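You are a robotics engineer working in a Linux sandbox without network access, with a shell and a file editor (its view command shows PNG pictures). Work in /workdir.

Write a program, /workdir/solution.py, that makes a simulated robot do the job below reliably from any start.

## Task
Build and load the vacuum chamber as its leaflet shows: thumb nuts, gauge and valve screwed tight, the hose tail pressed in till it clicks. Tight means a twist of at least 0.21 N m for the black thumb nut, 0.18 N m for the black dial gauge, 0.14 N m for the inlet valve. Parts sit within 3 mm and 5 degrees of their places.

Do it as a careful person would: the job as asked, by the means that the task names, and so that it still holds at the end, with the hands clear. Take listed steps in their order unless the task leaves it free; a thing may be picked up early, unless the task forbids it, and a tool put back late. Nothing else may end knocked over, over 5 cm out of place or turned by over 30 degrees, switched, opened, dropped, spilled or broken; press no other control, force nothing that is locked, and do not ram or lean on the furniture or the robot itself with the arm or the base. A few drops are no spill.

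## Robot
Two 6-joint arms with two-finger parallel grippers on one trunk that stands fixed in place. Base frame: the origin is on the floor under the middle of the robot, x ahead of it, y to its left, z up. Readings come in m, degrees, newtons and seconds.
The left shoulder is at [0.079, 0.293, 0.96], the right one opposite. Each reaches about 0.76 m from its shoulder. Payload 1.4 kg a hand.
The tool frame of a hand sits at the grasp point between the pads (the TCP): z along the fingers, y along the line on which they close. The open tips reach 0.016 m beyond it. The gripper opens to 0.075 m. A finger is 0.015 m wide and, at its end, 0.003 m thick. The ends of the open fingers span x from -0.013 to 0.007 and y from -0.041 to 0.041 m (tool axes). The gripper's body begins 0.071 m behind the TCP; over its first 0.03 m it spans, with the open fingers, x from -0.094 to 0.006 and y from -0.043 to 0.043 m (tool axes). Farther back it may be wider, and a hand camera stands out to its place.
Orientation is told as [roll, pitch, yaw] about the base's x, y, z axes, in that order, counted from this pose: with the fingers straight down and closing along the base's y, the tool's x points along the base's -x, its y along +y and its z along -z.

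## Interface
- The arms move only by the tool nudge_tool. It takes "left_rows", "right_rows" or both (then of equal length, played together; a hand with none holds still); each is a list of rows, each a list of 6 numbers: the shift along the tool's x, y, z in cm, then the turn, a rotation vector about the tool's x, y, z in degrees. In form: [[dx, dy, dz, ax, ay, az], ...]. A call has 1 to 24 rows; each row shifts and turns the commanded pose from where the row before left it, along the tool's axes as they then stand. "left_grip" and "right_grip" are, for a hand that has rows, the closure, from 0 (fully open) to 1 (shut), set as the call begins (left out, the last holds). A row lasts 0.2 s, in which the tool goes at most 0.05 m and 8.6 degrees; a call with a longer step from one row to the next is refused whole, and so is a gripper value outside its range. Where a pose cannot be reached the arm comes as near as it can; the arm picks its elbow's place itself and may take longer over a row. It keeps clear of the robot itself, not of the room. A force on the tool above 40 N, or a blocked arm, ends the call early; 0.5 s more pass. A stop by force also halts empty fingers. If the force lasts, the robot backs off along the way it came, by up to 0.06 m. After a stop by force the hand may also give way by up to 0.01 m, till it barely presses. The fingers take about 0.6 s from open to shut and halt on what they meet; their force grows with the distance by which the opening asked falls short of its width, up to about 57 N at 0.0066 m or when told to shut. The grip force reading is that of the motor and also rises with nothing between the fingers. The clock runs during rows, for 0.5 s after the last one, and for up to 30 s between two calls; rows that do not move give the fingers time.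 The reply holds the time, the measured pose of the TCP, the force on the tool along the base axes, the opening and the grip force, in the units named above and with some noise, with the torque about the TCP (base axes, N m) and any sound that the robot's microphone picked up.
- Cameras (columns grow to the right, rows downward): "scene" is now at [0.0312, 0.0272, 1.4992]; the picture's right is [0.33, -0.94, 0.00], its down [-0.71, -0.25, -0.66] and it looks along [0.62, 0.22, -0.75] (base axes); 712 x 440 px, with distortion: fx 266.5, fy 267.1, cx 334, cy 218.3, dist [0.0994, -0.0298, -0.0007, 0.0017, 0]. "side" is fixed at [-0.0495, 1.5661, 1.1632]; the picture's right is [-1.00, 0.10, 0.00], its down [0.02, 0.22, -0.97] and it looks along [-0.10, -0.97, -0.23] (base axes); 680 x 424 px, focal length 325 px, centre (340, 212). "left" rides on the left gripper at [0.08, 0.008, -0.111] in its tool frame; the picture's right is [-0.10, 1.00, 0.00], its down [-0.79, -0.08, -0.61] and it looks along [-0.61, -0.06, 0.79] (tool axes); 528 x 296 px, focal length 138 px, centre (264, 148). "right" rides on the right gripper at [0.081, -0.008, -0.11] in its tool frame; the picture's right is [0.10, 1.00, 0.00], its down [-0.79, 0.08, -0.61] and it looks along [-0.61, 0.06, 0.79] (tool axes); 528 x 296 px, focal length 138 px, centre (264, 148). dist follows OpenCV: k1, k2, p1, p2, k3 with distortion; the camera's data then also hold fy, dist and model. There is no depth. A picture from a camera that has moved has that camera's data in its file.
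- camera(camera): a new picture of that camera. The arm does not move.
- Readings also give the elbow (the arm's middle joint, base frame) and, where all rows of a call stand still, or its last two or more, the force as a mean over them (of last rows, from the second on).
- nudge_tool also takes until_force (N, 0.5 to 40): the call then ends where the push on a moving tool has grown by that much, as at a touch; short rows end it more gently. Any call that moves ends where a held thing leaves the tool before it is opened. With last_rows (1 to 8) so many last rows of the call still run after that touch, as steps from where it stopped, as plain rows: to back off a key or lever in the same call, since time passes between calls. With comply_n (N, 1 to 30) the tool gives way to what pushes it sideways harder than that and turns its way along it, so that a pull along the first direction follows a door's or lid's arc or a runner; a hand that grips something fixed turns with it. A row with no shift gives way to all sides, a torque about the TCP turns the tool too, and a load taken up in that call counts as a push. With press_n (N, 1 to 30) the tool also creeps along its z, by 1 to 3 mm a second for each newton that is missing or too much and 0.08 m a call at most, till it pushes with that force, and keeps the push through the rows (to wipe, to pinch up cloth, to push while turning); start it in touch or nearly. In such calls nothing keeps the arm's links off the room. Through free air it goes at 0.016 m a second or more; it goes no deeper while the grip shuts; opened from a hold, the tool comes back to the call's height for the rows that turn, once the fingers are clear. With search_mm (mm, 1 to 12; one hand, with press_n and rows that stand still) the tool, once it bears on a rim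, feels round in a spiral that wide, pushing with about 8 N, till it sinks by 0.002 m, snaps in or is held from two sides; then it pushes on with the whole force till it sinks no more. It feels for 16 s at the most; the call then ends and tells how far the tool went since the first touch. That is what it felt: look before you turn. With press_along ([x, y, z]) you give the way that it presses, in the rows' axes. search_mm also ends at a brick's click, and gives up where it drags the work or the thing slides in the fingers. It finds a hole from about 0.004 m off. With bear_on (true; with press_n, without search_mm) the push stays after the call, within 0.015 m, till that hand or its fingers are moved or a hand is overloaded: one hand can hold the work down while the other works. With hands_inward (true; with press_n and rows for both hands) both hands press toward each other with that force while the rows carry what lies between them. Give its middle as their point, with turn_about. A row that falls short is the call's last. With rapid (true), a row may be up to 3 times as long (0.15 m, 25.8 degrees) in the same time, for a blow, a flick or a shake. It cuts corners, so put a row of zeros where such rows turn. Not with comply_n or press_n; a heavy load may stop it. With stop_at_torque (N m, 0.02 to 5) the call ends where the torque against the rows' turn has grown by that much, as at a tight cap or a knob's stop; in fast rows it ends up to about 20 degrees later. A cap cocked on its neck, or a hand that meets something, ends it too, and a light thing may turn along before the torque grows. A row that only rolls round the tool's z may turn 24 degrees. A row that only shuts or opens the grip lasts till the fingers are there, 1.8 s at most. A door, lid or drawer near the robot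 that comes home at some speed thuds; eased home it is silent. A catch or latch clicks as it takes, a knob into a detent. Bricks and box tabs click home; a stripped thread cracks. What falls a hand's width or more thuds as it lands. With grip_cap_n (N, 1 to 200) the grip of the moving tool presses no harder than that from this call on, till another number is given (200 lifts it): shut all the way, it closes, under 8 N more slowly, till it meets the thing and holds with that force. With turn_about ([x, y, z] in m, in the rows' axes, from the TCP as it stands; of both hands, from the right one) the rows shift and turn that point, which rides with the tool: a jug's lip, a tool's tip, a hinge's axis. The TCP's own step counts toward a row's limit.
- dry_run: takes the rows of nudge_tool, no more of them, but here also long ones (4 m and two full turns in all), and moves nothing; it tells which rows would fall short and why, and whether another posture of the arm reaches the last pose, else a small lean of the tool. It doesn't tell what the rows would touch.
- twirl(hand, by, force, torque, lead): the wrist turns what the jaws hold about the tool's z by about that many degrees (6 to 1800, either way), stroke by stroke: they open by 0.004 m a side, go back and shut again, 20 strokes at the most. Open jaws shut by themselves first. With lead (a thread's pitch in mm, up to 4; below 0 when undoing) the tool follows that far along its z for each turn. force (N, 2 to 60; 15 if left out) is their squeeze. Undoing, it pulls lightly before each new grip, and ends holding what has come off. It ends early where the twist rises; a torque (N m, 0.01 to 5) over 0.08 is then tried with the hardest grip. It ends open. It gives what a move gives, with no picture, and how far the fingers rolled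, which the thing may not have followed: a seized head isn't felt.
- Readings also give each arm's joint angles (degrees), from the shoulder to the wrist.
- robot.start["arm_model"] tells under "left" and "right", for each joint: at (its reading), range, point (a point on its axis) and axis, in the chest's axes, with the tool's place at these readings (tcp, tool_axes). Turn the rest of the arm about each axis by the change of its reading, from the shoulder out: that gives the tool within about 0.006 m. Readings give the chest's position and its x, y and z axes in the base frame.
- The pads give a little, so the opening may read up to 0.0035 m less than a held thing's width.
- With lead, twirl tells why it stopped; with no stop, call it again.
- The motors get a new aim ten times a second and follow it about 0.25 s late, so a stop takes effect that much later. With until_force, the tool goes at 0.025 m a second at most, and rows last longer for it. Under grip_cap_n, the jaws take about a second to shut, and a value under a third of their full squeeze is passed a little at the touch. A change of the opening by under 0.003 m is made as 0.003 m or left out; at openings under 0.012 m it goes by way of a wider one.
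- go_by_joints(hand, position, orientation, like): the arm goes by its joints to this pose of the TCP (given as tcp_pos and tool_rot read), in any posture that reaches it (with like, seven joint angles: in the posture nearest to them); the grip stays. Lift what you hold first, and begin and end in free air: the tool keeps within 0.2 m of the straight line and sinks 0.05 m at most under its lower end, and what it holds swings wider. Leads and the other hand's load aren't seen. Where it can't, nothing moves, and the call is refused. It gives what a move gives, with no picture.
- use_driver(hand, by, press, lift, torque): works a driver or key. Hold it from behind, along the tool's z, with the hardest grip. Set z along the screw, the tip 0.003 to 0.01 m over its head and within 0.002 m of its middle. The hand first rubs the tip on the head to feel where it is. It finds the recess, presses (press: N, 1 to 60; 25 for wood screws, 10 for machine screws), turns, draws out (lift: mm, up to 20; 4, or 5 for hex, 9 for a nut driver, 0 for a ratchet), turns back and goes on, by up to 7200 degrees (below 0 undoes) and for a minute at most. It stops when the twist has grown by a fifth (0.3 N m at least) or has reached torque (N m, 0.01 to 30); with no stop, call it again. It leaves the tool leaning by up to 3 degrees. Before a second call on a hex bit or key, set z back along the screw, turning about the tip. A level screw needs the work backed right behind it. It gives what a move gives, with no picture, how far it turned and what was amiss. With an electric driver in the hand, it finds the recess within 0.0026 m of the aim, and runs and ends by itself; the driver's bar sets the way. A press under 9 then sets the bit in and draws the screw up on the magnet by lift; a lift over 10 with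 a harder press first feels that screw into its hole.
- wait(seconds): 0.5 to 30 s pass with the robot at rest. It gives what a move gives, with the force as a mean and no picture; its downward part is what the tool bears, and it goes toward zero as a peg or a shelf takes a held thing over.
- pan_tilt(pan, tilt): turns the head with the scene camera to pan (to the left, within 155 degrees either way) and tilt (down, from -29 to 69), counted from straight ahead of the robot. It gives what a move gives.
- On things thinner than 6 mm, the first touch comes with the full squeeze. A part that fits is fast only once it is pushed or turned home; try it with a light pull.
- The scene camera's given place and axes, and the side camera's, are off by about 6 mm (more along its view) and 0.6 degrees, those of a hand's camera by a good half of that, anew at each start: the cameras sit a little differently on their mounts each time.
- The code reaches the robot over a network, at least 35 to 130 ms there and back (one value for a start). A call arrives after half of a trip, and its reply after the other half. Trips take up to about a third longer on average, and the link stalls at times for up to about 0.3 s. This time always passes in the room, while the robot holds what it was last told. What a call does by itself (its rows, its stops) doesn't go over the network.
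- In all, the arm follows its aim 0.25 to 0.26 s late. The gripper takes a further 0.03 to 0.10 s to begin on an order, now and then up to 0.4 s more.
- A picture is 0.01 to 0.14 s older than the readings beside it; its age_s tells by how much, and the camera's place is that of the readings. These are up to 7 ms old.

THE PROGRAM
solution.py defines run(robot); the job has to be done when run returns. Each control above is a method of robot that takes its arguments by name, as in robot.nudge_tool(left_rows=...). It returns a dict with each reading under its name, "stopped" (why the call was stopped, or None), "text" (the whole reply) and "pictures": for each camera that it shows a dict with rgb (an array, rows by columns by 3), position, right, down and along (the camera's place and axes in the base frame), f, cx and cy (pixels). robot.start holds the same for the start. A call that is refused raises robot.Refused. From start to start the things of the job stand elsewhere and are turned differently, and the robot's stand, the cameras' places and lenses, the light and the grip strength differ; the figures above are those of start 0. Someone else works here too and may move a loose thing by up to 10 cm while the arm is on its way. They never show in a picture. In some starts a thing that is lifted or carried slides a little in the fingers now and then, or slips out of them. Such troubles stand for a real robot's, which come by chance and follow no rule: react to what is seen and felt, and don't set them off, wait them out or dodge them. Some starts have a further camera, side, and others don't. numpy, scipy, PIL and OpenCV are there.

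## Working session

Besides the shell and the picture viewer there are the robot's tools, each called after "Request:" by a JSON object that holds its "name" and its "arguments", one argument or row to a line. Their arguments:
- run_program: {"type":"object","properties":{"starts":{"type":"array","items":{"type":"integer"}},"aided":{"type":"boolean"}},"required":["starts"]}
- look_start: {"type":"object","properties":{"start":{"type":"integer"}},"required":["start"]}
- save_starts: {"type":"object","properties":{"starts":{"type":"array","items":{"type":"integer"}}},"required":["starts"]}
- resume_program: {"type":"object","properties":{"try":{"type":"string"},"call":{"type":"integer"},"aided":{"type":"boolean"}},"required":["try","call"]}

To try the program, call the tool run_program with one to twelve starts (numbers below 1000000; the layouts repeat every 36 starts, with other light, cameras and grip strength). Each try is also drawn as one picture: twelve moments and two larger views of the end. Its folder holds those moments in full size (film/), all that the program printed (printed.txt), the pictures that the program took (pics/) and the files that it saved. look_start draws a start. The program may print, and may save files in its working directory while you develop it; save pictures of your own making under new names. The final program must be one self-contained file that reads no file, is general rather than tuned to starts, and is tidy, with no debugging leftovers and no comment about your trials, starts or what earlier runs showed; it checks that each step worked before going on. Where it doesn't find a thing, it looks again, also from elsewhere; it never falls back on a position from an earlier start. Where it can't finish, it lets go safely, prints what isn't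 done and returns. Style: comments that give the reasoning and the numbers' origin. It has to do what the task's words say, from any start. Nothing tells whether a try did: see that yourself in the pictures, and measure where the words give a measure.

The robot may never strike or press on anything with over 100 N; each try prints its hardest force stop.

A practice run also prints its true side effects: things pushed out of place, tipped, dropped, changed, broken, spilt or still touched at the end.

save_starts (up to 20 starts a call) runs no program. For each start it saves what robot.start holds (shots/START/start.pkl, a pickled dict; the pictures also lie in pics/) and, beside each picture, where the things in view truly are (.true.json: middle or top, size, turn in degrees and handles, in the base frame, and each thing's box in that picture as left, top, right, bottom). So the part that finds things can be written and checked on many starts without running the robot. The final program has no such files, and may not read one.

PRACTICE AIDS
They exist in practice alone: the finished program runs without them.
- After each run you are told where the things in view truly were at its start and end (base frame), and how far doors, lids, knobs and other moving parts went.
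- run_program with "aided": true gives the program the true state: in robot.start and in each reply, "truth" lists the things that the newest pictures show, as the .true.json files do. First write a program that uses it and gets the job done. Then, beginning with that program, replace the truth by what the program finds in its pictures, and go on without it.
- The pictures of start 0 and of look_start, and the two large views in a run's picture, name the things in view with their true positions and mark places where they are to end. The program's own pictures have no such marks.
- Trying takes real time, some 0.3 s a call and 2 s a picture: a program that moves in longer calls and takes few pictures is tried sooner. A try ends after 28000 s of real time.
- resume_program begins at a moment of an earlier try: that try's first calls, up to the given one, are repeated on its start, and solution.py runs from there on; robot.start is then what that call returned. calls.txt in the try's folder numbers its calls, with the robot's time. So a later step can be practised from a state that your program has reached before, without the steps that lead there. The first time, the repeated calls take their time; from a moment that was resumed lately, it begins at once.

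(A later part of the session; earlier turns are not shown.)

```bash
cd /workdir && cat src/b_shapes.py src/c_vision.py
```

```text
# ---------------------------------------------------------------------------
# Solids. A part is a list of them; they give its edges for the cameras, tell
# what they hide, and how far a point is from them. Sizes are given in mm.
# `tone` is the change of colour from outside an outline to inside it, as
# (brightness, red - green, blue - brightness); None where it has no fixed sign.
# ---------------------------------------------------------------------------

def spaced(length, pitch=2 * MM, least=2):
    count = max(least, int(round(length / pitch)))
    return (np.arange(count) + 0.5) / count


def edge(points, along, face_a, face_b, eye):
    """Samples of an edge between two faces: place, way, inward way, faces seen."""
    seen = sum((np.sum(n * (eye - points), -1) > 0).astype(int) for n in (face_a, face_b))
    wide = lambda v: np.broadcast_to(v, points.shape)
    return np.column_stack([points, wide(along), wide(-(face_a + face_b)), seen])


class Solid:
    def __init__(self, z, at=(0, 0), frame=None, edges="tbs", tone=None, clear=False, weight=1.0):
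        self.low, self.high = z[0] * MM, z[1] * MM
        self.frame = pose(at=(at[0] * MM, at[1] * MM, 0)) if frame is None else frame
        self.local = inverse(self.frame)
        self.wanted, self.tone, self.clear, self.weight = edges, tone, clear, weight

    def moved(self, T):
        twin = copy.copy(self)
        twin.frame, twin.local = T @ self.frame, inverse(T @ self.frame)
        return twin

    def curves(self, eye):
        """The wanted edges: t(op), b(ottom), s(ides); T and B are those of a hole."""
        for c in self.edges(apply(self.local, eye)):
            R = self.frame[:3, :3].T
            yield np.column_stack([apply(self.frame, c[:, :3]), c[:, 3:6] @ R, c[:, 6:9] @ R, c[:, 9]])

    def hides(self, points, eye):
        p = apply(self.local, points)
        way = apply(self.local, eye) - p
        length = norm(way)
        way = way / length[:, None]
        rise = np.where(np.abs(way[:, 2]) < 1e-9, 1e-9, way[:, 2])
        a, b = (self.low + 2e-5 - p[:, 2]) / rise, (self.high - 2e-5 - p[:, 2]) / rise
        near, far = np.maximum(np.minimum(a, b), 0), np.minimum(np.maximum(a, b), length)
        return self.chord(p[:, :2], way[:, :2], near, far) > 0.2 * MM

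    def distance(self, points):
        p = apply(self.local, points)
        side = self.sideways(p[..., :2])
        ends = np.maximum(self.low - p[..., 2], p[..., 2] - self.high)
        return np.hypot(np.maximum(side, 0), np.maximum(ends, 0)) + np.minimum(np.maximum(side, ends), 0)


class Round(Solid):
    def __init__(self, radius, z, hole=0.0, **more):
        super().__init__(z, **more)
        self.radius, self.hole = radius * MM, hole * MM

    def edges(self, eye):
        rims = (("t", self.radius, self.high, 1, 1), ("b", self.radius, self.low, 1, -1),
                ("T", self.hole, self.high, -1, 1), ("B", self.hole, self.low, -1, -1))
        for key, radius, z, outward, upward in rims:
            if key in self.wanted:
                a = 2 * np.pi * spaced(2 * np.pi * np.sqrt(radius * 6 * MM), 1.2 * MM)
                out = np.column_stack([np.cos(a), np.sin(a), 0 * a])
                yield edge(radius * out + z * EZ, np.cross(EZ, out), outward * out, upward * EZ, eye)
        if "s" in self.wanted:
            z = self.low + spaced(self.high - self.low) * (self.high - self.low)
            for side in (1, -1):
                a = np.arctan2(eye[1], eye[0]) + side * np.arccos(min(1, self.radius / norm(eye[:2])))
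                out = np.array([np.cos(a), np.sin(a), 0])
                line = edge(self.radius * out + np.outer(z, EZ), EZ, out, out, eye)
                line[:, 9] = 1
                yield line

    def chord(self, p, way, near, far):
        a, b, c = np.sum(way * way, 1) + 1e-12, np.sum(p * way, 1), np.sum(p * p, 1)

        def within(radius):
            half = np.sqrt(np.maximum(b * b - a * (c - radius ** 2), 0))
            return np.maximum(np.minimum(far, (half - b) / a) - np.maximum(near, (-half - b) / a), 0)
        return within(self.radius - 2e-5) - (within(self.hole + 2e-5) if self.hole else 0)

    def sideways(self, p):
        r = norm(p)
        return np.maximum(r - self.radius, self.hole - r) if self.hole else r - self.radius

    def footprint(self):
        a = 2 * np.pi * spaced(2 * np.pi * self.radius, 12 * MM, 8)
        return self.radius * np.column_stack([np.cos(a), np.sin(a)])


class Glass(Round):
    """A clear tube. Each wall that the eye looks through adds to its tint: those steps are its edges."""

    def edges(self, eye):
        a = 2 * np.pi * spaced(1, 1 / 120)
        out = np.column_stack([np.cos(a), np.sin(a), 0 * a])
        near = out @ eye > self.radius
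        for z, upward in ((self.high, 1), (self.low, -1)):
            radius = np.where(near == (upward * (eye[2] - z) > 0), self.hole, self.radius)
            yield np.column_stack([radius[:, None] * out + z * EZ, np.cross(EZ, out), 0 * out - upward * EZ, 1 + 0 * a])
        yield from super().edges(eye)


class Prism(Solid):
    """A convex polygon, corners counterclockwise, drawn out along z."""

    def __init__(self, corners, z, **more):
        super().__init__(z, **more)
        self.corners = np.array(corners, float) * MM
        self.sides = np.roll(self.corners, -1, 0) - self.corners
        self.normals = unit(self.sides[:, ::-1] * [1, -1])
        self.offsets = np.sum(self.normals * self.corners, 1)

    def edges(self, eye):
        faces = np.column_stack([self.normals, 0 * self.offsets])
        for k, (corner, side) in enumerate(zip(self.corners, self.sides)):
            line = np.r_[corner, 0] + np.outer(spaced(norm(side), least=1), np.r_[side, 0])
            for key, z, upward in (("t", self.high, EZ), ("b", self.low, -EZ)):
                if key in self.wanted:
                    yield edge(line + z * EZ, unit(np.r_[side, 0]), faces[k], upward, eye)
            if "s" in self.wanted:
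                z = self.low + spaced(self.high - self.low) * (self.high - self.low)
                yield edge(np.r_[corner, 0] + np.outer(z, EZ), EZ, faces[k], faces[k - 1], eye)

    def chord(self, p, way, near, far):
        rate = way @ self.normals.T
        rate = np.where(np.abs(rate) < 1e-9, 1e-9, rate)
        t = (self.offsets - 2e-5 - p @ self.normals.T) / rate
        return (np.minimum(np.where(rate > 0, t, 9).min(1), far)
                - np.maximum(np.where(rate < 0, t, -9).max(1), near))

    def sideways(self, p):
        return (p @ self.normals.T - self.offsets).max(-1)

    def footprint(self):
        return np.vstack([c + np.outer(spaced(norm(s), 12 * MM, 1) - spaced(norm(s), 12 * MM, 1)[0], s)
                          for c, s in zip(self.corners, self.sides)])


def box(x, y, z, **more):
    return Prism([(x[0], y[0]), (x[1], y[0]), (x[1], y[1]), (x[0], y[1])], z, **more)


def hexagon(radius, z, start=0.0, **more):
    a = start + np.arange(6) * np.pi / 3
    return Prism(radius * np.column_stack([np.cos(a), np.sin(a)]), z, **more)


class Wire:
    """A bare outline that hides nothing; `inward` points to the part's side of it."""
    clear, weight = True, 1.0

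    def __init__(self, corners, inward, tone):
        self.corners, self.inward, self.tone = np.array(corners, float) * MM, np.array(inward, float), tone

    def curves(self, eye):
        for a, b in zip(self.corners, self.corners[1:]):
            line = a + np.outer(spaced(1, 0.125), b - a)
            yield np.column_stack([line, np.tile(np.r_[unit(b - a), self.inward, 1], (len(line), 1))])


# ---------------------------------------------------------------------------
# Pictures, and fitting a part's edges to them
# ---------------------------------------------------------------------------

def sample(image, pixels):
    shape = pixels.shape[:-1]
    u, v = pixels.reshape(shape[0], -1, 2).astype(np.float32).transpose(2, 0, 1)
    out = cv2.remap(image, u, v, cv2.INTER_CUBIC, borderMode=cv2.BORDER_REPLICATE)
    return out.reshape(shape + image.shape[2:])


class View:
    """One picture as a pinhole camera at the pose T (x right, y down, z ahead)."""

    def __init__(self, picture):
        self.f = picture["f"]
        self.middle = np.array([picture["cx"], picture["cy"]]) - 0.5  # counted from pixel centres
        self.K = np.array([[self.f, 0, self.middle[0]], [0, self.f, self.middle[1]], [0, 0, 1]])
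        self.rgb = np.ascontiguousarray(picture["rgb"])
        self.free = np.ones(self.rgb.shape[:2], np.uint8)  # 0 where the robot is in the way
        if "dist" in picture:
            lens = self.K.copy()
            lens[1, 1] = picture.get("fy", self.f)
            maps = cv2.initUndistortRectifyMap(lens, np.array(picture["dist"], float), None, self.K,
                                               self.free.shape[::-1], cv2.CV_32FC1)
            self.rgb = cv2.remap(self.rgb, *maps, cv2.INTER_CUBIC)
            self.free = cv2.erode(cv2.remap(self.free, *maps, cv2.INTER_NEAREST), np.ones((5, 5)))
        axes = np.array([picture["right"], picture["down"], picture["along"]]).T
        self.T = pose(Rotation.from_matrix(axes).as_matrix(), picture["position"])
        self.arm = self.shares = None
        self.hands = []  # other hands that stood in the picture, as (solids, pose)
        self.balance(np.ones(3))

    def balance(self, gains):
        self.balanced = rgb = self.rgb.astype(np.float32) * np.asarray(gains, np.float32)
        light = rgb.mean(2)
        self.colour = cv2.GaussianBlur(np.dstack([light, rgb[..., 0] - rgb[..., 1], rgb[..., 2] - light]),
                                       (0, 0), 0.5)
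        self.du, self.dv = (cv2.Scharr(self.colour, -1, *d) / 32 for d in ((1, 0), (0, 1)))

    def pixels(self, points):
        """Pixels of points in the camera's axes; those behind it land far outside."""
        ahead = points[..., 2:] > 0.01
        return np.where(ahead, points[..., :2] / np.maximum(points[..., 2:], 0.01) * self.f + self.middle, -99)

    def project(self, points):
        return self.pixels(apply(inverse(self.T), points))

    def rays(self, pixels):
        flat_rays = np.concatenate([(pixels - self.middle) / self.f, np.ones(pixels.shape[:-1] + (1,))], -1)
        return unit(flat_rays @ self.T[:3, :3].T)

    def usable(self, pixels):
        rows, columns = self.free.shape
        u, v = np.moveaxis(np.round(pixels).astype(int), -1, 0)
        inside = (u > 1) & (u < columns - 2) & (v > 1) & (v < rows - 2)
        return inside & (self.free[np.clip(v, 0, rows - 1), np.clip(u, 0, columns - 1)] > 0)

    def cover(self, points, margin=2):
        """Mark the convex hull of these points (camera axes) as not usable."""
        points = points[points[:, 2] > 0.011]
        if len(points) > 2:
            hull = cv2.convexHull(np.round(np.clip(self.pixels(points), -3000, 3000)).astype(np.int32))
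            cv2.fillConvexPoly(self.free, hull, 0)
            cv2.polylines(self.free, [hull], True, 0, 2 * margin)


class Outline:
    """The edges of solids at the pose T that a view can see, as short samples."""

    def __init__(self, view, solids, T, others=(), masked=True):
        self.view, self.to_camera = view, inverse(view.T) @ T
        eye = inverse(self.to_camera)[:3, 3]
        curves = [(s, c) for s in solids for c in s.curves(eye)]
        per_curve = lambda values: np.repeat(np.array(values, float), [len(c) for _, c in curves], 0)
        data = np.vstack([c for _, c in curves])
        points, along, inward, faces = data[:, :3], data[:, 3:6], data[:, 6:9], data[:, 9]
        pixels = self.pixels(points)
        shown = (faces > 0) | (per_curve([s.clear for s, _ in curves]) > 0)
        for solid in solids:
            if not solid.clear:
                shown[shown] = ~solid.hides(points[shown], eye)
        self.whole = max(shown.sum(), 1)
        shown &= view.usable(pixels) if masked else pixels[:, 0] > 0
        for other_solids, other_T in [*others, *view.hands]:
            relative = inverse(other_T) @ T
            there, other_eye = apply(relative, points), apply(relative, eye)
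            for solid in other_solids:
                if not solid.clear and shown.any():
                    shown[shown] = ~solid.hides(there[shown], other_eye)
        # A crease close beside an outline would only be drawn to that stronger edge.
        crease = faces == 2
        if (shown & crease).any() and (shown & ~crease).any():
            gap = cKDTree(pixels[shown & ~crease]).query(pixels[shown & crease])[0]
            shown[shown & crease] = gap > 2.5
        step = self.pixels(points + 1e-4 * along) - pixels
        normals = unit(step[:, ::-1] * [1, -1])
        normals[np.sum(normals * (self.pixels(points + 1e-4 * inward) - pixels), 1) < 0] *= -1
        tones = per_curve([(0, 0, 0) if s.tone is None else s.tone for s, _ in curves])
        tones[crease] = 0
        # Samples closer than a pixel and a half share their evidence.
        weights = per_curve([s.weight for s, _ in curves]) * np.where(crease, 0.5, 1)
        weights *= np.clip(norm(step) * 1e4 * 1.5 * MM, 0.1, 1.5) / 1.5
        self.all_points, self.shown = points, shown
        self.points, self.at, self.normals = points[shown], pixels[shown], normals[shown]
        self.tones, self.weights = tones[shown], weights[shown]
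        self.curve = per_curve(range(len(curves)))[shown]

    def pixels(self, points):
        return self.view.pixels(apply(self.to_camera, points))

    def strength(self, gradient):
        """Edge strength from colour gradients (sample, position, channel)."""
        signed = np.einsum("npc,nc->np", gradient, self.tones)
        return np.where(self.tones.any(1)[:, None], signed, norm(gradient))

    def measure(self, reach):
        """Offset in pixels to the picture's edge along each normal, and its clarity."""
        offsets = np.arange(-reach - 0.5, reach + 0.75, 0.25)
        at = self.at[:, None] + offsets[:, None] * self.normals[:, None]
        own = (sample(self.view.du, at) * self.normals[:, None, :1]
               + sample(self.view.dv, at) * self.normals[:, None, 1:])
        # Pooling along the curve lifts faint edges over the grain and the wood's streaks.
        pooled, count = own.copy(), np.ones(len(own))
        for k in (1, 2):
            near = (self.curve[k:] == self.curve[:-k]) & (norm(self.at[k:] - self.at[:-k]) < 8)
            pooled[k:] += own[:-k] * near[:, None, None]
            pooled[:-k] += own[k:] * near[:, None, None]
            count[k:] += near
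            count[:-k] += near
        strength = np.maximum(self.strength(pooled / count[:, None, None]), 0)
        inner = strength[:, 1:-1]
        peaks = (inner >= strength[:, :-2]) & (inner > strength[:, 2:])
        merit = peaks * np.sqrt(inner) * np.exp(-(offsets[1:-1] / reach) ** 2)
        best, rows = merit.argmax(1) + 1, np.arange(len(merit))
        before, peak, after = (strength[rows, best + k] for k in (-1, 0, 1))
        offset = offsets[best] + 0.125 * (before - after) / np.minimum(before - 2 * peak + after, -1e-6)
        clarity = np.clip((peak - 1.5) / 6, 0, 1) * (merit.max(1) > 0)  # the grain gives about 1.5
        return np.where(clarity > 0, offset, 0), clarity

    def jacobian(self):
        """Pixels along the normals per shift and turn of the part, in its own axes."""
        p = apply(self.to_camera, self.points)
        slope = np.column_stack([self.normals, -np.sum(self.normals * p[:, :2], 1) / p[:, 2]])
        slope = (slope * self.view.f / p[:, 2:]) @ self.to_camera[:3, :3]
        return np.column_stack([slope, np.cross(self.points, slope)])

    def evidence(self, at):
        """How well edges run through the samples if they lay at these pixels (sample, trial, 2)."""
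        rows, columns = self.view.free.shape
        u, v = np.moveaxis(np.round(at).astype(int), -1, 0)
        u, v = np.clip(u, 0, columns - 1), np.clip(v, 0, rows - 1)
        du, dv, n = self.view.du[v, u], self.view.dv[v, u], self.normals[:, None]
        across = self.strength(du * n[..., :1] + dv * n[..., 1:])
        merit = np.clip(across - 0.5 * np.abs(self.strength(du * n[..., 1:] - dv * n[..., :1])), 0, 8)
        return self.weights @ merit / self.weights.sum()

    def best_shift(self, radius):
        """The shift in whole pixels that puts the outline on the most edges."""
        steps = np.arange(-radius, radius + 1)
        shifts = np.stack(np.meshgrid(steps, steps), -1).reshape(-1, 2)
        merit = self.evidence(self.at[:, None] + shifts) * (1 - 0.1 * (norm(shifts) / radius) ** 2)
        return shifts[merit.argmax()], merit.max()

    def best_slide(self, T, radius):
        """The same for a level shift of the part, which stands at T, by up to `radius`."""
        pixel = norm(apply(self.to_camera, self.points.mean(0))) / self.view.f
        steps = np.linspace(-radius, radius, 2 * int(min(radius / pixel, 25)) + 3)
        shifts = np.stack(np.meshgrid(steps, steps, 0), -1).reshape(-1, 3)
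        merit = self.evidence(self.pixels(self.points[:, None] + shifts @ T[:3, :3]))
        merit *= 1 - 0.1 * (norm(shifts) / radius) ** 2
        return shifts[merit.argmax()], merit.max()


class Fit:
    """A part's pose from its edges in some views, held toward a prior.

    `spread` is the prior's standard deviation of shift (mm) and turn (degrees) in the
    part's axes, or its covariance. `match` is the share of the visible edges that were
    found where the pose puts them, and `seen` the share of the part in the best view.
    """

    def __init__(self, views, solids, T, spread, others=(), reaches=(4, 3, 2, 1.5, 1.5), start=None,
                 masked=True):
        spread = np.array(spread, float)
        covariance = spread if spread.ndim == 2 else np.diag((spread * np.repeat([MM, DEG], 3)) ** 2)
        prior = np.linalg.inv(covariance)
        self.T, self.match, self.seen, self.information = T if start is None else start, 0.0, 0.0, prior
        for reach in reaches:
            outlines = [Outline(view, solids, self.T, others, masked) for view in views]
            outlines = [o for o in outlines if len(o.at) > 5]
            if not outlines:
                self.match = self.seen = 0.0
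                return
            offset, clarity = np.hstack([o.measure(reach) for o in outlines])
            J, weights = np.vstack([o.jacobian() for o in outlines]), np.hstack([o.weights for o in outlines])
            back = inverse(self.T) @ T
            pull, step = prior @ np.r_[back[:3, 3], turn_vector(back)], np.zeros(6)
            for _ in range(6):
                miss = offset - J @ step
                # Neighbouring samples share their errors, so each counts as 0.7 px, not 0.3.
                w = weights * clarity / (1 + (miss / (0.4 * reach)) ** 2) ** 2 / 0.7 ** 2
                self.information = J.T @ (J * w[:, None]) + prior
                step = np.linalg.solve(self.information, J.T @ (w * offset) + pull)
            self.T = self.T @ nudged(step)
            self.match = weights @ (clarity * (np.abs(miss) < 0.7)) / weights.sum()
            self.seen = max(len(o.at) / o.whole for o in outlines)
```

```bash
cd /workdir && cat src/e_calibration.py src/f_parts.py src/g_finding.py
```

```text
# ---------------------------------------------------------------------------
# Calibration. The hands lie degrees off their readings because each joint's zero is
# off; that, and how each camera sits, is found from features that several pictures share.
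# ---------------------------------------------------------------------------

def features(view):
    """SIFT on the picture as it would look straight down, and square to the leaflets."""
    grey, sift = cv2.cvtColor(view.rgb, cv2.COLOR_RGB2GRAY), cv2.SIFT_create(1200, contrastThreshold=0.02)
    focal = max(260.0, 1.3 * view.f)
    places, marks = [np.zeros((0, 2))], [np.zeros((0, 128), np.float32)]
    for ahead in (-EZ, unit(np.array([0.84, 0, -0.53]))):
        H = (np.array([[focal, 0, 450], [0, focal, 450], [0, 0, 1]])
             @ np.array([-EY, np.cross(ahead, -EY), ahead]) @ view.T[:3, :3] @ np.linalg.inv(view.K))
        image = cv2.warpPerspective(grey, H, (900, 900), flags=cv2.INTER_CUBIC)
        mask = cv2.erode(cv2.warpPerspective(view.free * 255, H, (900, 900)), np.ones((13, 13)))
        keys, found = sift.detectAndCompute(image, mask)
        if keys:
            # OpenCV's SIFT gives places a quarter of a pixel too far.
            back = np.column_stack([np.array([k.pt for k in keys]) - 0.25, np.ones(len(keys))]) @ np.linalg.inv(H).T
            ahead_of_lens = back[:, 2] > 0
            places.append((back[:, :2] / back[:, 2:])[ahead_of_lens])
            marks.append(np.sqrt(found / found.sum(1, keepdims=True))[ahead_of_lens])
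    return np.vstack(places), np.vstack(marks)


def shared_features(views):
    found, pairs = [features(view) for view in views], []
    for (i, (a, marks_a)), (j, (b, marks_b)) in itertools.combinations(enumerate(found), 2):
        if len(a) and len(b) and norm(views[i].T[:3, 3] - views[j].T[:3, 3]) > 0.03:
            alike = marks_a @ marks_b.T
            partner = alike.argmax(1)
            mutual = (alike.argmax(0)[partner] == np.arange(len(a))) & (alike.max(1) > 0.93)
            pairs.append((i, j, a[mutual], b[partner[mutual]]))
    return pairs


def ray_gaps(a, b, pixels_a, pixels_b, limit):
    """Angles by which matched rays miss each other, and their slopes by both cameras' poses."""
    ray_a, ray_b, baseline = a.rays(pixels_a), b.rays(pixels_b), b.T[:3, 3] - a.T[:3, 3]
    cos = np.sum(ray_a * ray_b, 1)
    far_a = (ray_a @ baseline - cos * (ray_b @ baseline)) / (1 - cos ** 2 + 1e-9)
    far_b = (cos * (ray_a @ baseline) - ray_b @ baseline) / (1 - cos ** 2 + 1e-9)
    to_a = (ray_a * far_a[:, None] + ray_b * far_b[:, None] + baseline) / 2
    to_b = to_a - baseline
    scale = 1 / np.hypot(far_a, far_b)
    gap = unit(np.cross(ray_a, ray_b)) @ baseline * scale
    height = a.T[2, 3] + to_a[:, 2]
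    good = ((np.abs(gap) < limit) & (np.minimum(far_a, far_b) > 0.06) & (np.maximum(far_a, far_b) < 1.3)
            & (cos < np.cos(5 * DEG)) & (height > 0.68) & (height < 1.15))
    n = unit(np.cross(to_a, to_b))
    slopes = np.hstack([-n, -np.cross(to_a, n), n, np.cross(to_b, n)]) * scale[:, None]
    return gap[good], slopes[good]


def finger_sighting(arm, views):
    """The fingertips tell where the camera sits on the hand, which no feature in the room does."""
    own, wires = [copy.copy(view) for view in views if view.arm is arm], finger_outline(FULL_OPENING)
    for view in own:
        view.T = arm.mount
    shift, _ = max((Outline(view, wires, np.eye(4), masked=False).best_shift(9) for view in own),
                   key=lambda found: found[1])
    return Fit(own, wires, np.eye(4), (4, 4, 4, 0.4, 0.4, 0.4), reaches=(5, 5, 4, 3, 2, 1.5, 1.5),
               start=pose(at=arm.mount[:3, :2] @ shift * 0.12 / own[0].f), masked=False)


SHARED = 36  # unknowns that hold for all pictures


class Calibration:
    """Sets the arms' offsets and mounts, and the poses of the views, by least squares.

    The unknowns are, per arm, 6 offsets, 6 mount errors and the shift of its root; 6 for the scene camera;
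    for each picture the little that these leave over (play in the gears); and the poses of parts.
    """

    def __init__(self, arms, views):
        self.arms, self.views, self.things = arms, views, []
        self.mounts, self.given = [arm.mount for arm in arms], [view.T for view in views]
        self.sightings, self.pairs = [finger_sighting(arm, views) for arm in arms], shared_features(views)
        mount = np.repeat([3 * MM, 0.35 * DEG], 3)
        joints, root = np.array([0.5, 0.5, 0.4, 2.5, 1.5, 2.5]) * DEG, np.array([1.5, 2.5, 4]) * MM
        self.spread = np.concatenate([joints, mount, root] * 2 + [2 * mount]
                                     + [np.repeat([0.5 * MM, 0.12 * DEG], 3)] * len(views))
        self.x = np.zeros(len(self.spread))
        for limit in np.repeat([0.1, 0.04, 0.015, 0.007, 0.004], 3):
            matches = self.improve(limit)
        if any(sum(n for n, view in zip(matches, views) if view.arm is arm) < 300 for arm in arms):
            raise Failed("too few shared features to calibrate the arms")

    def level(self, things, heights):
        """Go on with parts that are known to stand level at these heights."""
        self.things = things
        for thing, height in zip(things, heights):
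            level = flat(*thing.T[:2, 3], height, yaw_of(thing.T))
            self.given.append(level)
            self.x = np.r_[self.x, thing.T[:3, 3] - level[:3, 3], turn_vector(thing.T @ inverse(level))]
            self.spread = np.r_[self.spread, np.array([50, 50, 0.7]) * MM, np.array([0.1, 0.1, 10]) * DEG]
        for reach in (2, 2, 1.5, 1.5):
            self.improve(0.004, reach)

    def place(self, x):
        for k, arm in enumerate(self.arms):
            arm.offsets, mount, root = np.split(x[15 * k:15 * k + 15], (6, 12))
            arm.mount = nudged(mount) @ self.mounts[k]
            # The fingertips are only millimetres off: the root's place makes up for the wrist's pitch.
            arm.chain.root = arm.as_read.root + root + 0.29 * arm.offsets[3] * EX
        self.head_error = nudged(x[30:SHARED])
        for k, item in enumerate(self.views + self.things):
            if k >= len(self.views):
                item.T = self.given[k]
            elif item.arm:
                item.arm.locate(item)
            else:
                item.T = self.given[k] @ self.head_error
            rest = x[SHARED + 6 * k:SHARED + 6 * k + 6]
            item.T = pose(turn(rest[3:]) @ item.T[:3, :3], item.T[:3, 3] + rest[:3])
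        return np.array([item.T for item in self.views + self.things])

    def equations(self, limit, reach):
        """For pairs of poses: their numbers, the misses, and the misses' slopes and weights."""
        for i, j, pixels_a, pixels_b in self.pairs:
            gap, slopes = ray_gaps(self.views[i], self.views[j], pixels_a, pixels_b, limit)
            if len(gap) >= 6:
                yield i, j, gap, slopes, 1 / (1 + (4 * gap / limit) ** 2) ** 2 / max(limit / 2, 0.004) ** 2
        for (i, view), (k, thing) in itertools.product(enumerate(self.views), enumerate(self.things)):
            if view.usable(view.project(thing.T[:3, 3])):
                outline = Outline(view, thing.solids, thing.T, [(t.solids, t.T) for t in self.things if t is not thing])
                if len(outline.at) > 20:
                    offset, clarity = outline.measure(reach)
                    shift, spin = (part @ thing.T[:3, :3].T for part in np.hsplit(outline.jacobian(), 2))
                    slopes = np.hstack([shift, spin + np.cross(thing.T[:3, 3] - view.T[:3, 3], shift), -shift, -spin])
                    weights = outline.weights * clarity / (1 + (offset / (0.4 * reach)) ** 2) ** 2
                    yield i, len(self.views) + k, offset, slopes, weights / 1.5 ** 2

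    def improve(self, limit, reach=None):
        count = len(self.x) - SHARED
        moved, poses = [self.place(self.x + 1e-6 * e) for e in np.eye(len(self.x))[:SHARED]], self.place(self.x)
        by_unknown = np.hstack([np.array([np.hstack([m[:, :3, 3] - poses[:, :3, 3], turn_vector(
            m[:, :3, :3] @ poses[:, :3, :3].transpose(0, 2, 1))]).ravel() / 1e-6 for m in moved]).T, np.eye(count)])
        H, g, matches = np.zeros((count, count)), np.zeros(count), np.zeros(len(poses))
        for i, j, miss, slopes, weights in self.equations(limit, reach):
            both = np.r_[6 * i:6 * i + 6, 6 * j:6 * j + 6]
            H[np.ix_(both, both)] += slopes.T @ (slopes * weights[:, None])
            g[both] -= slopes.T @ (weights * miss)
            matches[[i, j]] += len(miss)
        H, g = by_unknown.T @ H @ by_unknown + np.diag(self.spread ** -2), by_unknown.T @ g - self.x / self.spread ** 2
        for k, fit in enumerate(self.sightings):
            # Less weight than the fit claims: its pictures all show the same edges.
            own, seen, weight = slice(15 * k + 6, 15 * k + 12), inverse(fit.T), fit.information / 3
            H[own, own] += weight
            g[own] += weight @ (np.r_[seen[:3, 3], turn_vector(seen)] - self.x[own])
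        self.x = self.x + np.linalg.solve(H, g)
        self.place(self.x)
        return matches


# ---------------------------------------------------------------------------
# The parts. Sizes (mm) were measured from close-up pictures. A part's origin is the
# middle of the face it stands on; the base's label and the gauge's dial face its -y.
# ---------------------------------------------------------------------------

TABLE = 0.74
LIGHT, BLUE, RED = (0.87, -0.35, 0.35), (-0.4, -0.5, 0.8), (-0.3, 0.95, 0)
STEEL_ON_BLUE, STEEL_ON_WOOD, BRASS = (0.94, 0.2, -0.3), (0, -0.7, 0.7), (0, 0.5, -0.85)
HAZE = (-0.3, -3, 1.5)  # the tube's tint is faint, so it counts threefold
FLOOR, ROD_TOP = 12.8, 160
RODS = [(0, 74), (-56.7, -47.6), (56.7, -47.6)]
POCKETS = (-24, 0, 24)
PORTS = {"gauge": (-32, 0), "valve": (32, 0)}


def mark(radius, z, **more):
    """A circle drawn on a face: the mouth of a hole."""
    return Round(radius, (z - 0.1, z), edges="t", clear=True, **more)


def base_solids():
    solids = [Round(88, (0, FLOOR), tone=BLUE),
              Round(46.25, (FLOOR, 26.3), hole=43.65, edges="tT", tone=STEEL_ON_BLUE),
              box((-30.2, 30.2), (-76, -70.1), (FLOOR, 12.9), edges="t", tone=STEEL_ON_BLUE)]
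    for side in (1, -1):
        solids.append(box((-30, 30), (-1.6, 1.6), (FLOOR, 20.7), at=(0, 17.75 * side), edges="t", tone=STEEL_ON_BLUE))
        solids.append(box((-1.7, 1.7), (-8, 8), (FLOOR, 20.7), at=(40.3 * side, 0), edges="t", tone=STEEL_ON_BLUE))
    for at in RODS:
        solids += [hexagon(7.6, (FLOOR, 18.4), at=at, edges="t", tone=STEEL_ON_BLUE),
                   Round(3.9, (18.4, 132), at=at, edges="s"), Round(3.9, (132, ROD_TOP), at=at, edges="ts")]
    return solids


def lid_solids():
    a = np.arange(72) * 5 * DEG
    circle = np.column_stack([np.cos(a), np.sin(a)])
    rim = np.vstack([63 * circle] + [14.1 * circle[::3] + at for at in RODS])
    solids = [Prism(rim[ConvexHull(rim).vertices], (0, 6), edges="t", tone=STEEL_ON_WOOD)]
    solids += [mark(4.6, 6, at=at, tone=DARK) for at in RODS]
    for at in PORTS.values():
        solids += [Round(18.3, (6, 6.5), at=at, edges="t", tone=BRASS), hexagon(15, (6.5, 16), at=at, edges=""),
                   mark(7, 14.7, at=at, tone=DARK)]
    return solids


def cradle_walls():
    return ([box((-37.5, 37.5), (-2, 2), (0, 20), at=(0, 13 * side)) for side in (1, -1)]
            + [box((-1.2, 1.2), (-15, 15), (0, 20), at=(x, 0)) for x in (-36.3, -12, 12, 36.3)]
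            + [box((-37.5, 37.5), (-15, 15), (0, 4))])


def gauge_solids():
    dial = pose(turn(90 * DEG * EX), (0, 0, 42 * MM))
    return [Round(26, (-11, 11), frame=dial), box((-6.7, 6.7), (-6.7, 6.7), (3, 17), edges="s"),
            Round(9.8, (0, 3), edges="bs"), Round(6.4, (-12, 0), edges="bs")]


def valve_solids():
    return [hexagon(11.5, (0, 8), edges="bs"), Round(11, (8, 30), edges="s"), Round(9.5, (30, 43.7), edges="ts"),
            mark(5, 43.7, tone=DARK), box((-16.5, 16.5), (-20, -15.2), (13, 23), tone=RED),
            Round(6.4, (-12, 0), edges="bs")]


TRAY_TOP = 18
PEGS = [(55.7 * k, 0) for k in range(-2, 3)]
TRAY_PLACES = [("washer", (*at, 26)) for at in PEGS[:3]] + [("ring", (*at, 26)) for at in PEGS[3:]] + [
    ("gauge", (-105.4, 65.5, TRAY_TOP)), ("valve", (-47.8, 65.5, TRAY_TOP)), ("tail", (-4, 65.5, TRAY_TOP))] + [
    ("blank", (37.1 + 44.5 * k, 65.5, 5)) for k in range(3)]

# kind: (solids as the cameras see them, how many times it repeats in a full turn; 0 for round)
SHAPES = {
    "base": (base_solids(), 1),
    "black gasket": ([Round(59.8, (0, 4), hole=48.5, edges="tbTB", tone=DARK)], 0),
    "cradle": ([box((-37.5, 37.5), (-15, 15), (0, 20), tone=LIGHT)] + [
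        box((-10.2, 10.2), (-10.5, 10.5), (19.9, 20), at=(x, 0), edges="t", tone=DARK, clear=True) for x in POCKETS], 2),
    "blank": ([box((-10, 10), (-10, 10), (0, 80))], 4),
    "sinker": ([box((-38.8, 38.8), (-14.8, 14.8), (0, 12), edges="ts"), Round(6.5, (12, 24), edges="ts")], 2),
    "tube": ([Glass(54, (0, 110), hole=48.8, edges="s", tone=HAZE, clear=True)], 0),
    "red gasket": ([Round(59.8, (0, 10), hole=46.8, edges="tbT", tone=RED)], 0),
    "lid": (lid_solids(), 1),
    "washer": ([Round(11, (0, 2), edges=""), mark(11, 2.1), mark(4.45, 2.1)], 0),
    "nut": ([Round(14.9, (4, 15), tone=DARK), Round(8, (0, 4), edges=""), mark(4, 15, tone=DARK)], 0),
    "ring": ([Round(10, (0, 3), hole=6.8, edges="tbT", tone=BLUE)], 0),
    "gauge": (gauge_solids(), 1),
    "valve": (valve_solids(), 1),
    "tail": ([Round(7, (0, 9)), Round(4, (9, 33), edges="ts"), Round(4.4, (-12, 0), edges="bs")], 0),
    "rod": ([Round(3.9, (-12, 0), edges="s"), mark(3.9, 0.05)], 0),  # its free end
    "tray": ([box((-141, 147), (-26, 93.4), (0, TRAY_TOP), edges="tb")], 1),
}
BODIES = {  # where what a finger meets differs from what a camera sees
    "cradle": cradle_walls(),
    "tube": SHAPES["tube"][0],
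    "battens": [Round(70, (0, 8))],  # under the black gasket; a fingertip may rest on them
    "clutter": [box((190, 600), (-60, 130), (0, 45)), box((170, 600), (130, 400), (0, 100))],  # right of the tray
    "tray": SHAPES["tray"][0] + [Round(5.5, (TRAY_TOP, 26), at=at) for at in PEGS],
}


class Thing:
    """A part or an obstacle, at the pose T."""

    def __init__(self, kind, T, body=None):
        self.kind, self.T = kind, T
        self.solids, self.symmetry = SHAPES.get(kind, ([], 1))
        self.body = body or BODIES.get(kind) or [s for s in self.solids if not s.clear]
        self.corners = np.vstack([apply(s.frame, np.column_stack([ring, np.full(len(ring), z)]))
                                  for s in self.body for ring in [s.footprint()]
                                  for z in np.linspace(s.low, s.high, int((s.high - s.low) / 0.03) + 2)])
        self.bounds = self.corners.min(0), self.corners.max(0)
        self.fitted = self.on_tray = False  # built into the chamber; still in its place on the tray

    def distance(self, points, far):
        """Distance of points from the thing; any over `far` may be given as too small, but not under it."""
        p = apply(inverse(self.T), points)
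        distance = norm(np.maximum(np.maximum(self.bounds[0] - p, p - self.bounds[1]), 0))
        near = distance < far
        if near.any():
            distance[near] = np.min([s.distance(p[near]) for s in self.body], 0)
        return distance

    def shadow_distance(self, points):
        """Distance of points from the thing as seen from above; negative inside its outline."""
        hull = ConvexHull(apply(self.T, self.corners)[:, :2]).equations
        return (points[..., :2] @ hull[:, :2].T + hull[:, 2]).max(-1)

    def yaws(self, step=10 * DEG):
        """The turns about its own axis that leave it looking the same."""
        return np.arange(0, 2 * np.pi - 1e-6, 2 * np.pi / self.symmetry if self.symmetry else step)


# ---------------------------------------------------------------------------
# Finding parts: colours tell roughly where one lies, its edges then tell exactly.
# Every camera is balanced so that the table's wood has one colour. The others are given
# against that, as logarithms: brightness, red over green, blue over the other two.
# ---------------------------------------------------------------------------

WOOD = np.array([135.0, 120.0, 82.0])
COLOURS = {  # mean and spread, measured on the parts
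    "wood": ((-0.04, 0, 0), (0.18, 0.045, 0.06)),
    "pale": ((0.36, 0.03, -0.08), (0.12, 0.05, 0.08)),
    "haze": ((0.03, -0.11, 0.15), (0.18, 0.045, 0.06)),
    "grey": ((0.08, -0.17, 0.29), (0.22, 0.06, 0.08)),
    "white": ((0.6, -0.11, 0.3), (0.18, 0.06, 0.08)),
    "black": ((-1.0, -0.1, 0.27), (0.3, 0.12, 0.18)),
    "blue": ((-0.27, -0.41, 0.84), (0.3, 0.16, 0.22)),
    "red": ((-0.3, 0.65, -0.39), (0.25, 0.22, 0.22)),
    "brass": ((-0.15, 0, -0.35), (0.35, 0.08, 0.18)),
}


def around(radius, z, at=(0, 0), count=12):
    a = 2 * np.pi * np.arange(count) / count
    return np.column_stack([at[0] + radius * np.cos(a), at[1] + radius * np.sin(a), 0 * a + z])


def grid(xs, ys, z):
    return np.stack(np.meshgrid(xs, ys, z), -1).reshape(-1, 3).astype(float)


def beside(colours, x, y, z):
    """One group of points for each side of a rectangle."""
    return ([(colours, grid((-0.6 * x, 0, 0.6 * x), (side * y,), z)) for side in (1, -1)]
            + [(colours, grid((-x, x), (-0.3 * y, 0, 0.3 * y), z))])


# kind: (height of its foot over the table, [(colours, points in mm)]); a "-" before colours means "not".
# The first group is the same whichever way the part is turned.
PAINT = {
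    "base": (0, [("blue", np.vstack([around(80, 12, count=18), around(62, 12)])), ("-blue", around(99, 6, count=18))]),
    "tray": (0, [("pale", around(20, 18)), ("pale", grid(np.arange(-130, 140, 33), (-18, 22), 18)),
                 ("-pale", np.vstack([grid(np.arange(-120, 140, 40), (-42,), 0), grid((-156, 162), (-10, 20), 9)])),
                 ("-wood pale", np.vstack([around(7, 27, at, 6) for at in PEGS]))]),
    "lid": (12, [("grey", around(5, 6, count=4)),
                 ("grey", np.vstack([grid((-12, 0, 12), (30, 45), 6), grid((-40, -20, 0, 20, 40), (-33, -46), 6)])),
                 ("-grey white", np.vstack([around(12, 16, at, 6) for at in PORTS.values()])),
                 ("-grey", np.array([(0, -74, 6), (-62, 45, 6), (62, 45, 6), (-76, 0, 6), (76, 0, 6)])),
                 ("grey", np.array([(0.85 * x, 0.85 * y, 6) for x, y in RODS]))]),
    "red gasket": (0, [("red", around(54, 8, count=20)), ("-red", np.vstack([around(36, 5), around(72, 5)]))]),
    "black gasket": (12, [("black", around(54, 3, count=20)), ("-black", around(38, 3)), ("-black", around(70, 3))]),
    "cradle": (0, [("white grey", around(10, 20)), ("white grey", grid((-32, -16, 16, 32), (-11, 0, 11), 20)),
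                   ("-white", grid(POCKETS, (0,), 20)), *beside("white", 36, 13, 20)[::2],
                   *beside("-white grey", 52, 30, 10)]),
    "sinker": (0, [("grey", around(11, 12)), ("grey", grid((-32, -18, 18, 32), (-9, 0, 9), 12)),
                   *beside("-grey white", 49, 26, 6)]),
    "tube": (0, [("haze grey", np.vstack([around(42, z) for z in (10, 55, 100)])),
                 ("-haze grey", around(130, 55)), ("-haze grey", grid((0,), (-66, 66), (30, 55, 80)))]),
    "nut": (0, [("black", around(9, 13, count=8)), ("-black", around(26, 7)), ("wood haze", around(26, 7))]),
}


def wood_gains(views, table):
    """Gains that give the table its standard colour; most of these points show bare wood."""
    seen = [sample(view.rgb, pixels)[view.usable(pixels)] for view in views for pixels in [view.project(table)]]
    return WOOD / np.maximum(np.median(np.vstack(seen), 0), 10)


def colour_shares(view):
    """For each colour a picture of how surely a pixel has it."""
    r, g, b = np.log((cv2.GaussianBlur(view.balanced, (0, 0), 0.6) + 3) / (WOOD + 3)).transpose(2, 0, 1)
    colour = np.dstack([(r + g + b) / 3, r - g, b - (r + g) / 2])
    odds = {name: np.exp(-0.5 * np.sum(((colour - mean) / spread) ** 2, -1))
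            for name, (mean, spread) in COLOURS.items()}
    total = sum(odds.values()) + 0.003
    return {name: odd / total for name, odd in odds.items()}


def paint_score(view, paint, places, yaw):
    """How well the colours round each place suit the part: 0 to 1."""
    score = np.ones(len(places))
    for colours, points in paint:
        live = np.flatnonzero(score > 0.15)
        pixels = view.project(places[live, None] + apply(flat(yaw=yaw), points * MM))
        usable = view.usable(pixels)
        u, v = np.moveaxis(np.round(pixels).astype(int) * usable[..., None], -1, 0)
        share = sum(view.shares[name][v, u] for name in colours.lstrip("-").split())
        share = 1 - share if colours[0] == "-" else share
        score[live] *= np.sum(share * usable, 1) / np.maximum(usable.sum(1), 0.6 * len(points))
    return score * (score > 0.15)


def candidates(view, kind, low, high, known, count):
    """The likeliest poses of a part on the table between two corners, best first, with their scores."""
    foot, paint = PAINT[kind]
    view.shares = view.shares or colour_shares(view)
    size, symmetry = max(norm(points[:, :2]).max() for _, points in paint) * MM, SHAPES[kind][1]
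    step = np.clip(size / 15, 3 * MM, 6 * MM)
    places = grid(np.arange(low[0], high[0], step), np.arange(low[1], high[1], step), TABLE + foot * MM)
    places = places[paint_score(view, paint[:1], places, 0) > 0.3]
    for thing in known:
        places = places[thing.shadow_distance(places) > 8 * MM]
    yaws = np.arange(0, 2 * np.pi / symmetry, 1.5 * step / size) if symmetry and kind != "base" else [0.0]
    scores = np.array([paint_score(view, paint, places, yaw) for yaw in yaws])
    best, found = scores.max(0), []
    while len(found) < count and best.any():
        k = best.argmax()
        found.append((flat(*places[k], yaws[scores[:, k].argmax()]), best[k]))
        best = np.where(norm(places - places[k]) < max(0.025, 0.3 * size), 0, best)
    return found


def search(views, kind, low, high, known, count=1):
    """Fits of up to `count` parts of a kind, sought by colour in the first view and checked in all."""
    solids, found = SHAPES[kind][0], []
    others = [(thing.solids, thing.T) for thing in known]
    for T, score in candidates(views[0], kind, low, high, known, count + 2):
        if len(found) >= count and score < 0.6 * found[count - 1][0]:
            break
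        if kind == "base":  # its colour is the same all round; the rods and rails tell its turn
            T = max((Fit(views[:1], solids, T @ flat(yaw=yaw * DEG), (5, 5, 0.5, 0.1, 0.1, 5), reaches=(3, 2))
                     for yaw in range(0, 360, 10)), key=lambda fit: fit.match).T
        fit = Fit(views[:1], solids, T, (8, 8, 0.5, 0.1, 0.1, 6), others, reaches=(4, 3, 2, 1.5))
        if len(views) > 1:
            fit = Fit(nearest_views(views, T), solids, T, (8, 8, 5, 1, 1, 6), others,
                      reaches=(6, 4, 3, 2, 1.5, 1.5), start=fit.T)
        found = sorted(found + [(score * min(fit.match / 0.5, 1), fit)], key=lambda f: -f[0])
    return [fit for merit, fit in found[:count] if merit > 0.15]


def nearest_views(views, T, count=6):
    """The first view, and the nearest others that show a place."""
    showing = [view for view in views[1:] if view.usable(view.project(T[:3, 3] + 0.01 * EZ))]
    return views[:1] + sorted(showing, key=lambda view: norm(view.T[:3, 3] - T[:3, 3]))[:count]


def table_edges(view):
    """The x of the table's front edge and the y of its left end: where the wood's colour ends."""
    view.shares = view.shares or colour_shares(view)
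    xs, ys = np.arange(0.1, 0.6, 4 * MM), np.arange(-0.3, 0.9, 4 * MM)
    pixels = view.project(grid(xs, ys, TABLE)).reshape(len(ys), len(xs), 2)
    wood = (sample(view.shares["wood"] + view.shares["pale"], pixels) > 0.7) & view.usable(pixels)
    front = np.argmax(wood[ys < 0.35].mean(0) > 0.55)
    return xs[front], ys[np.flatnonzero(wood[:, front + 2:].mean(1) > 0.5)[-1]]
```

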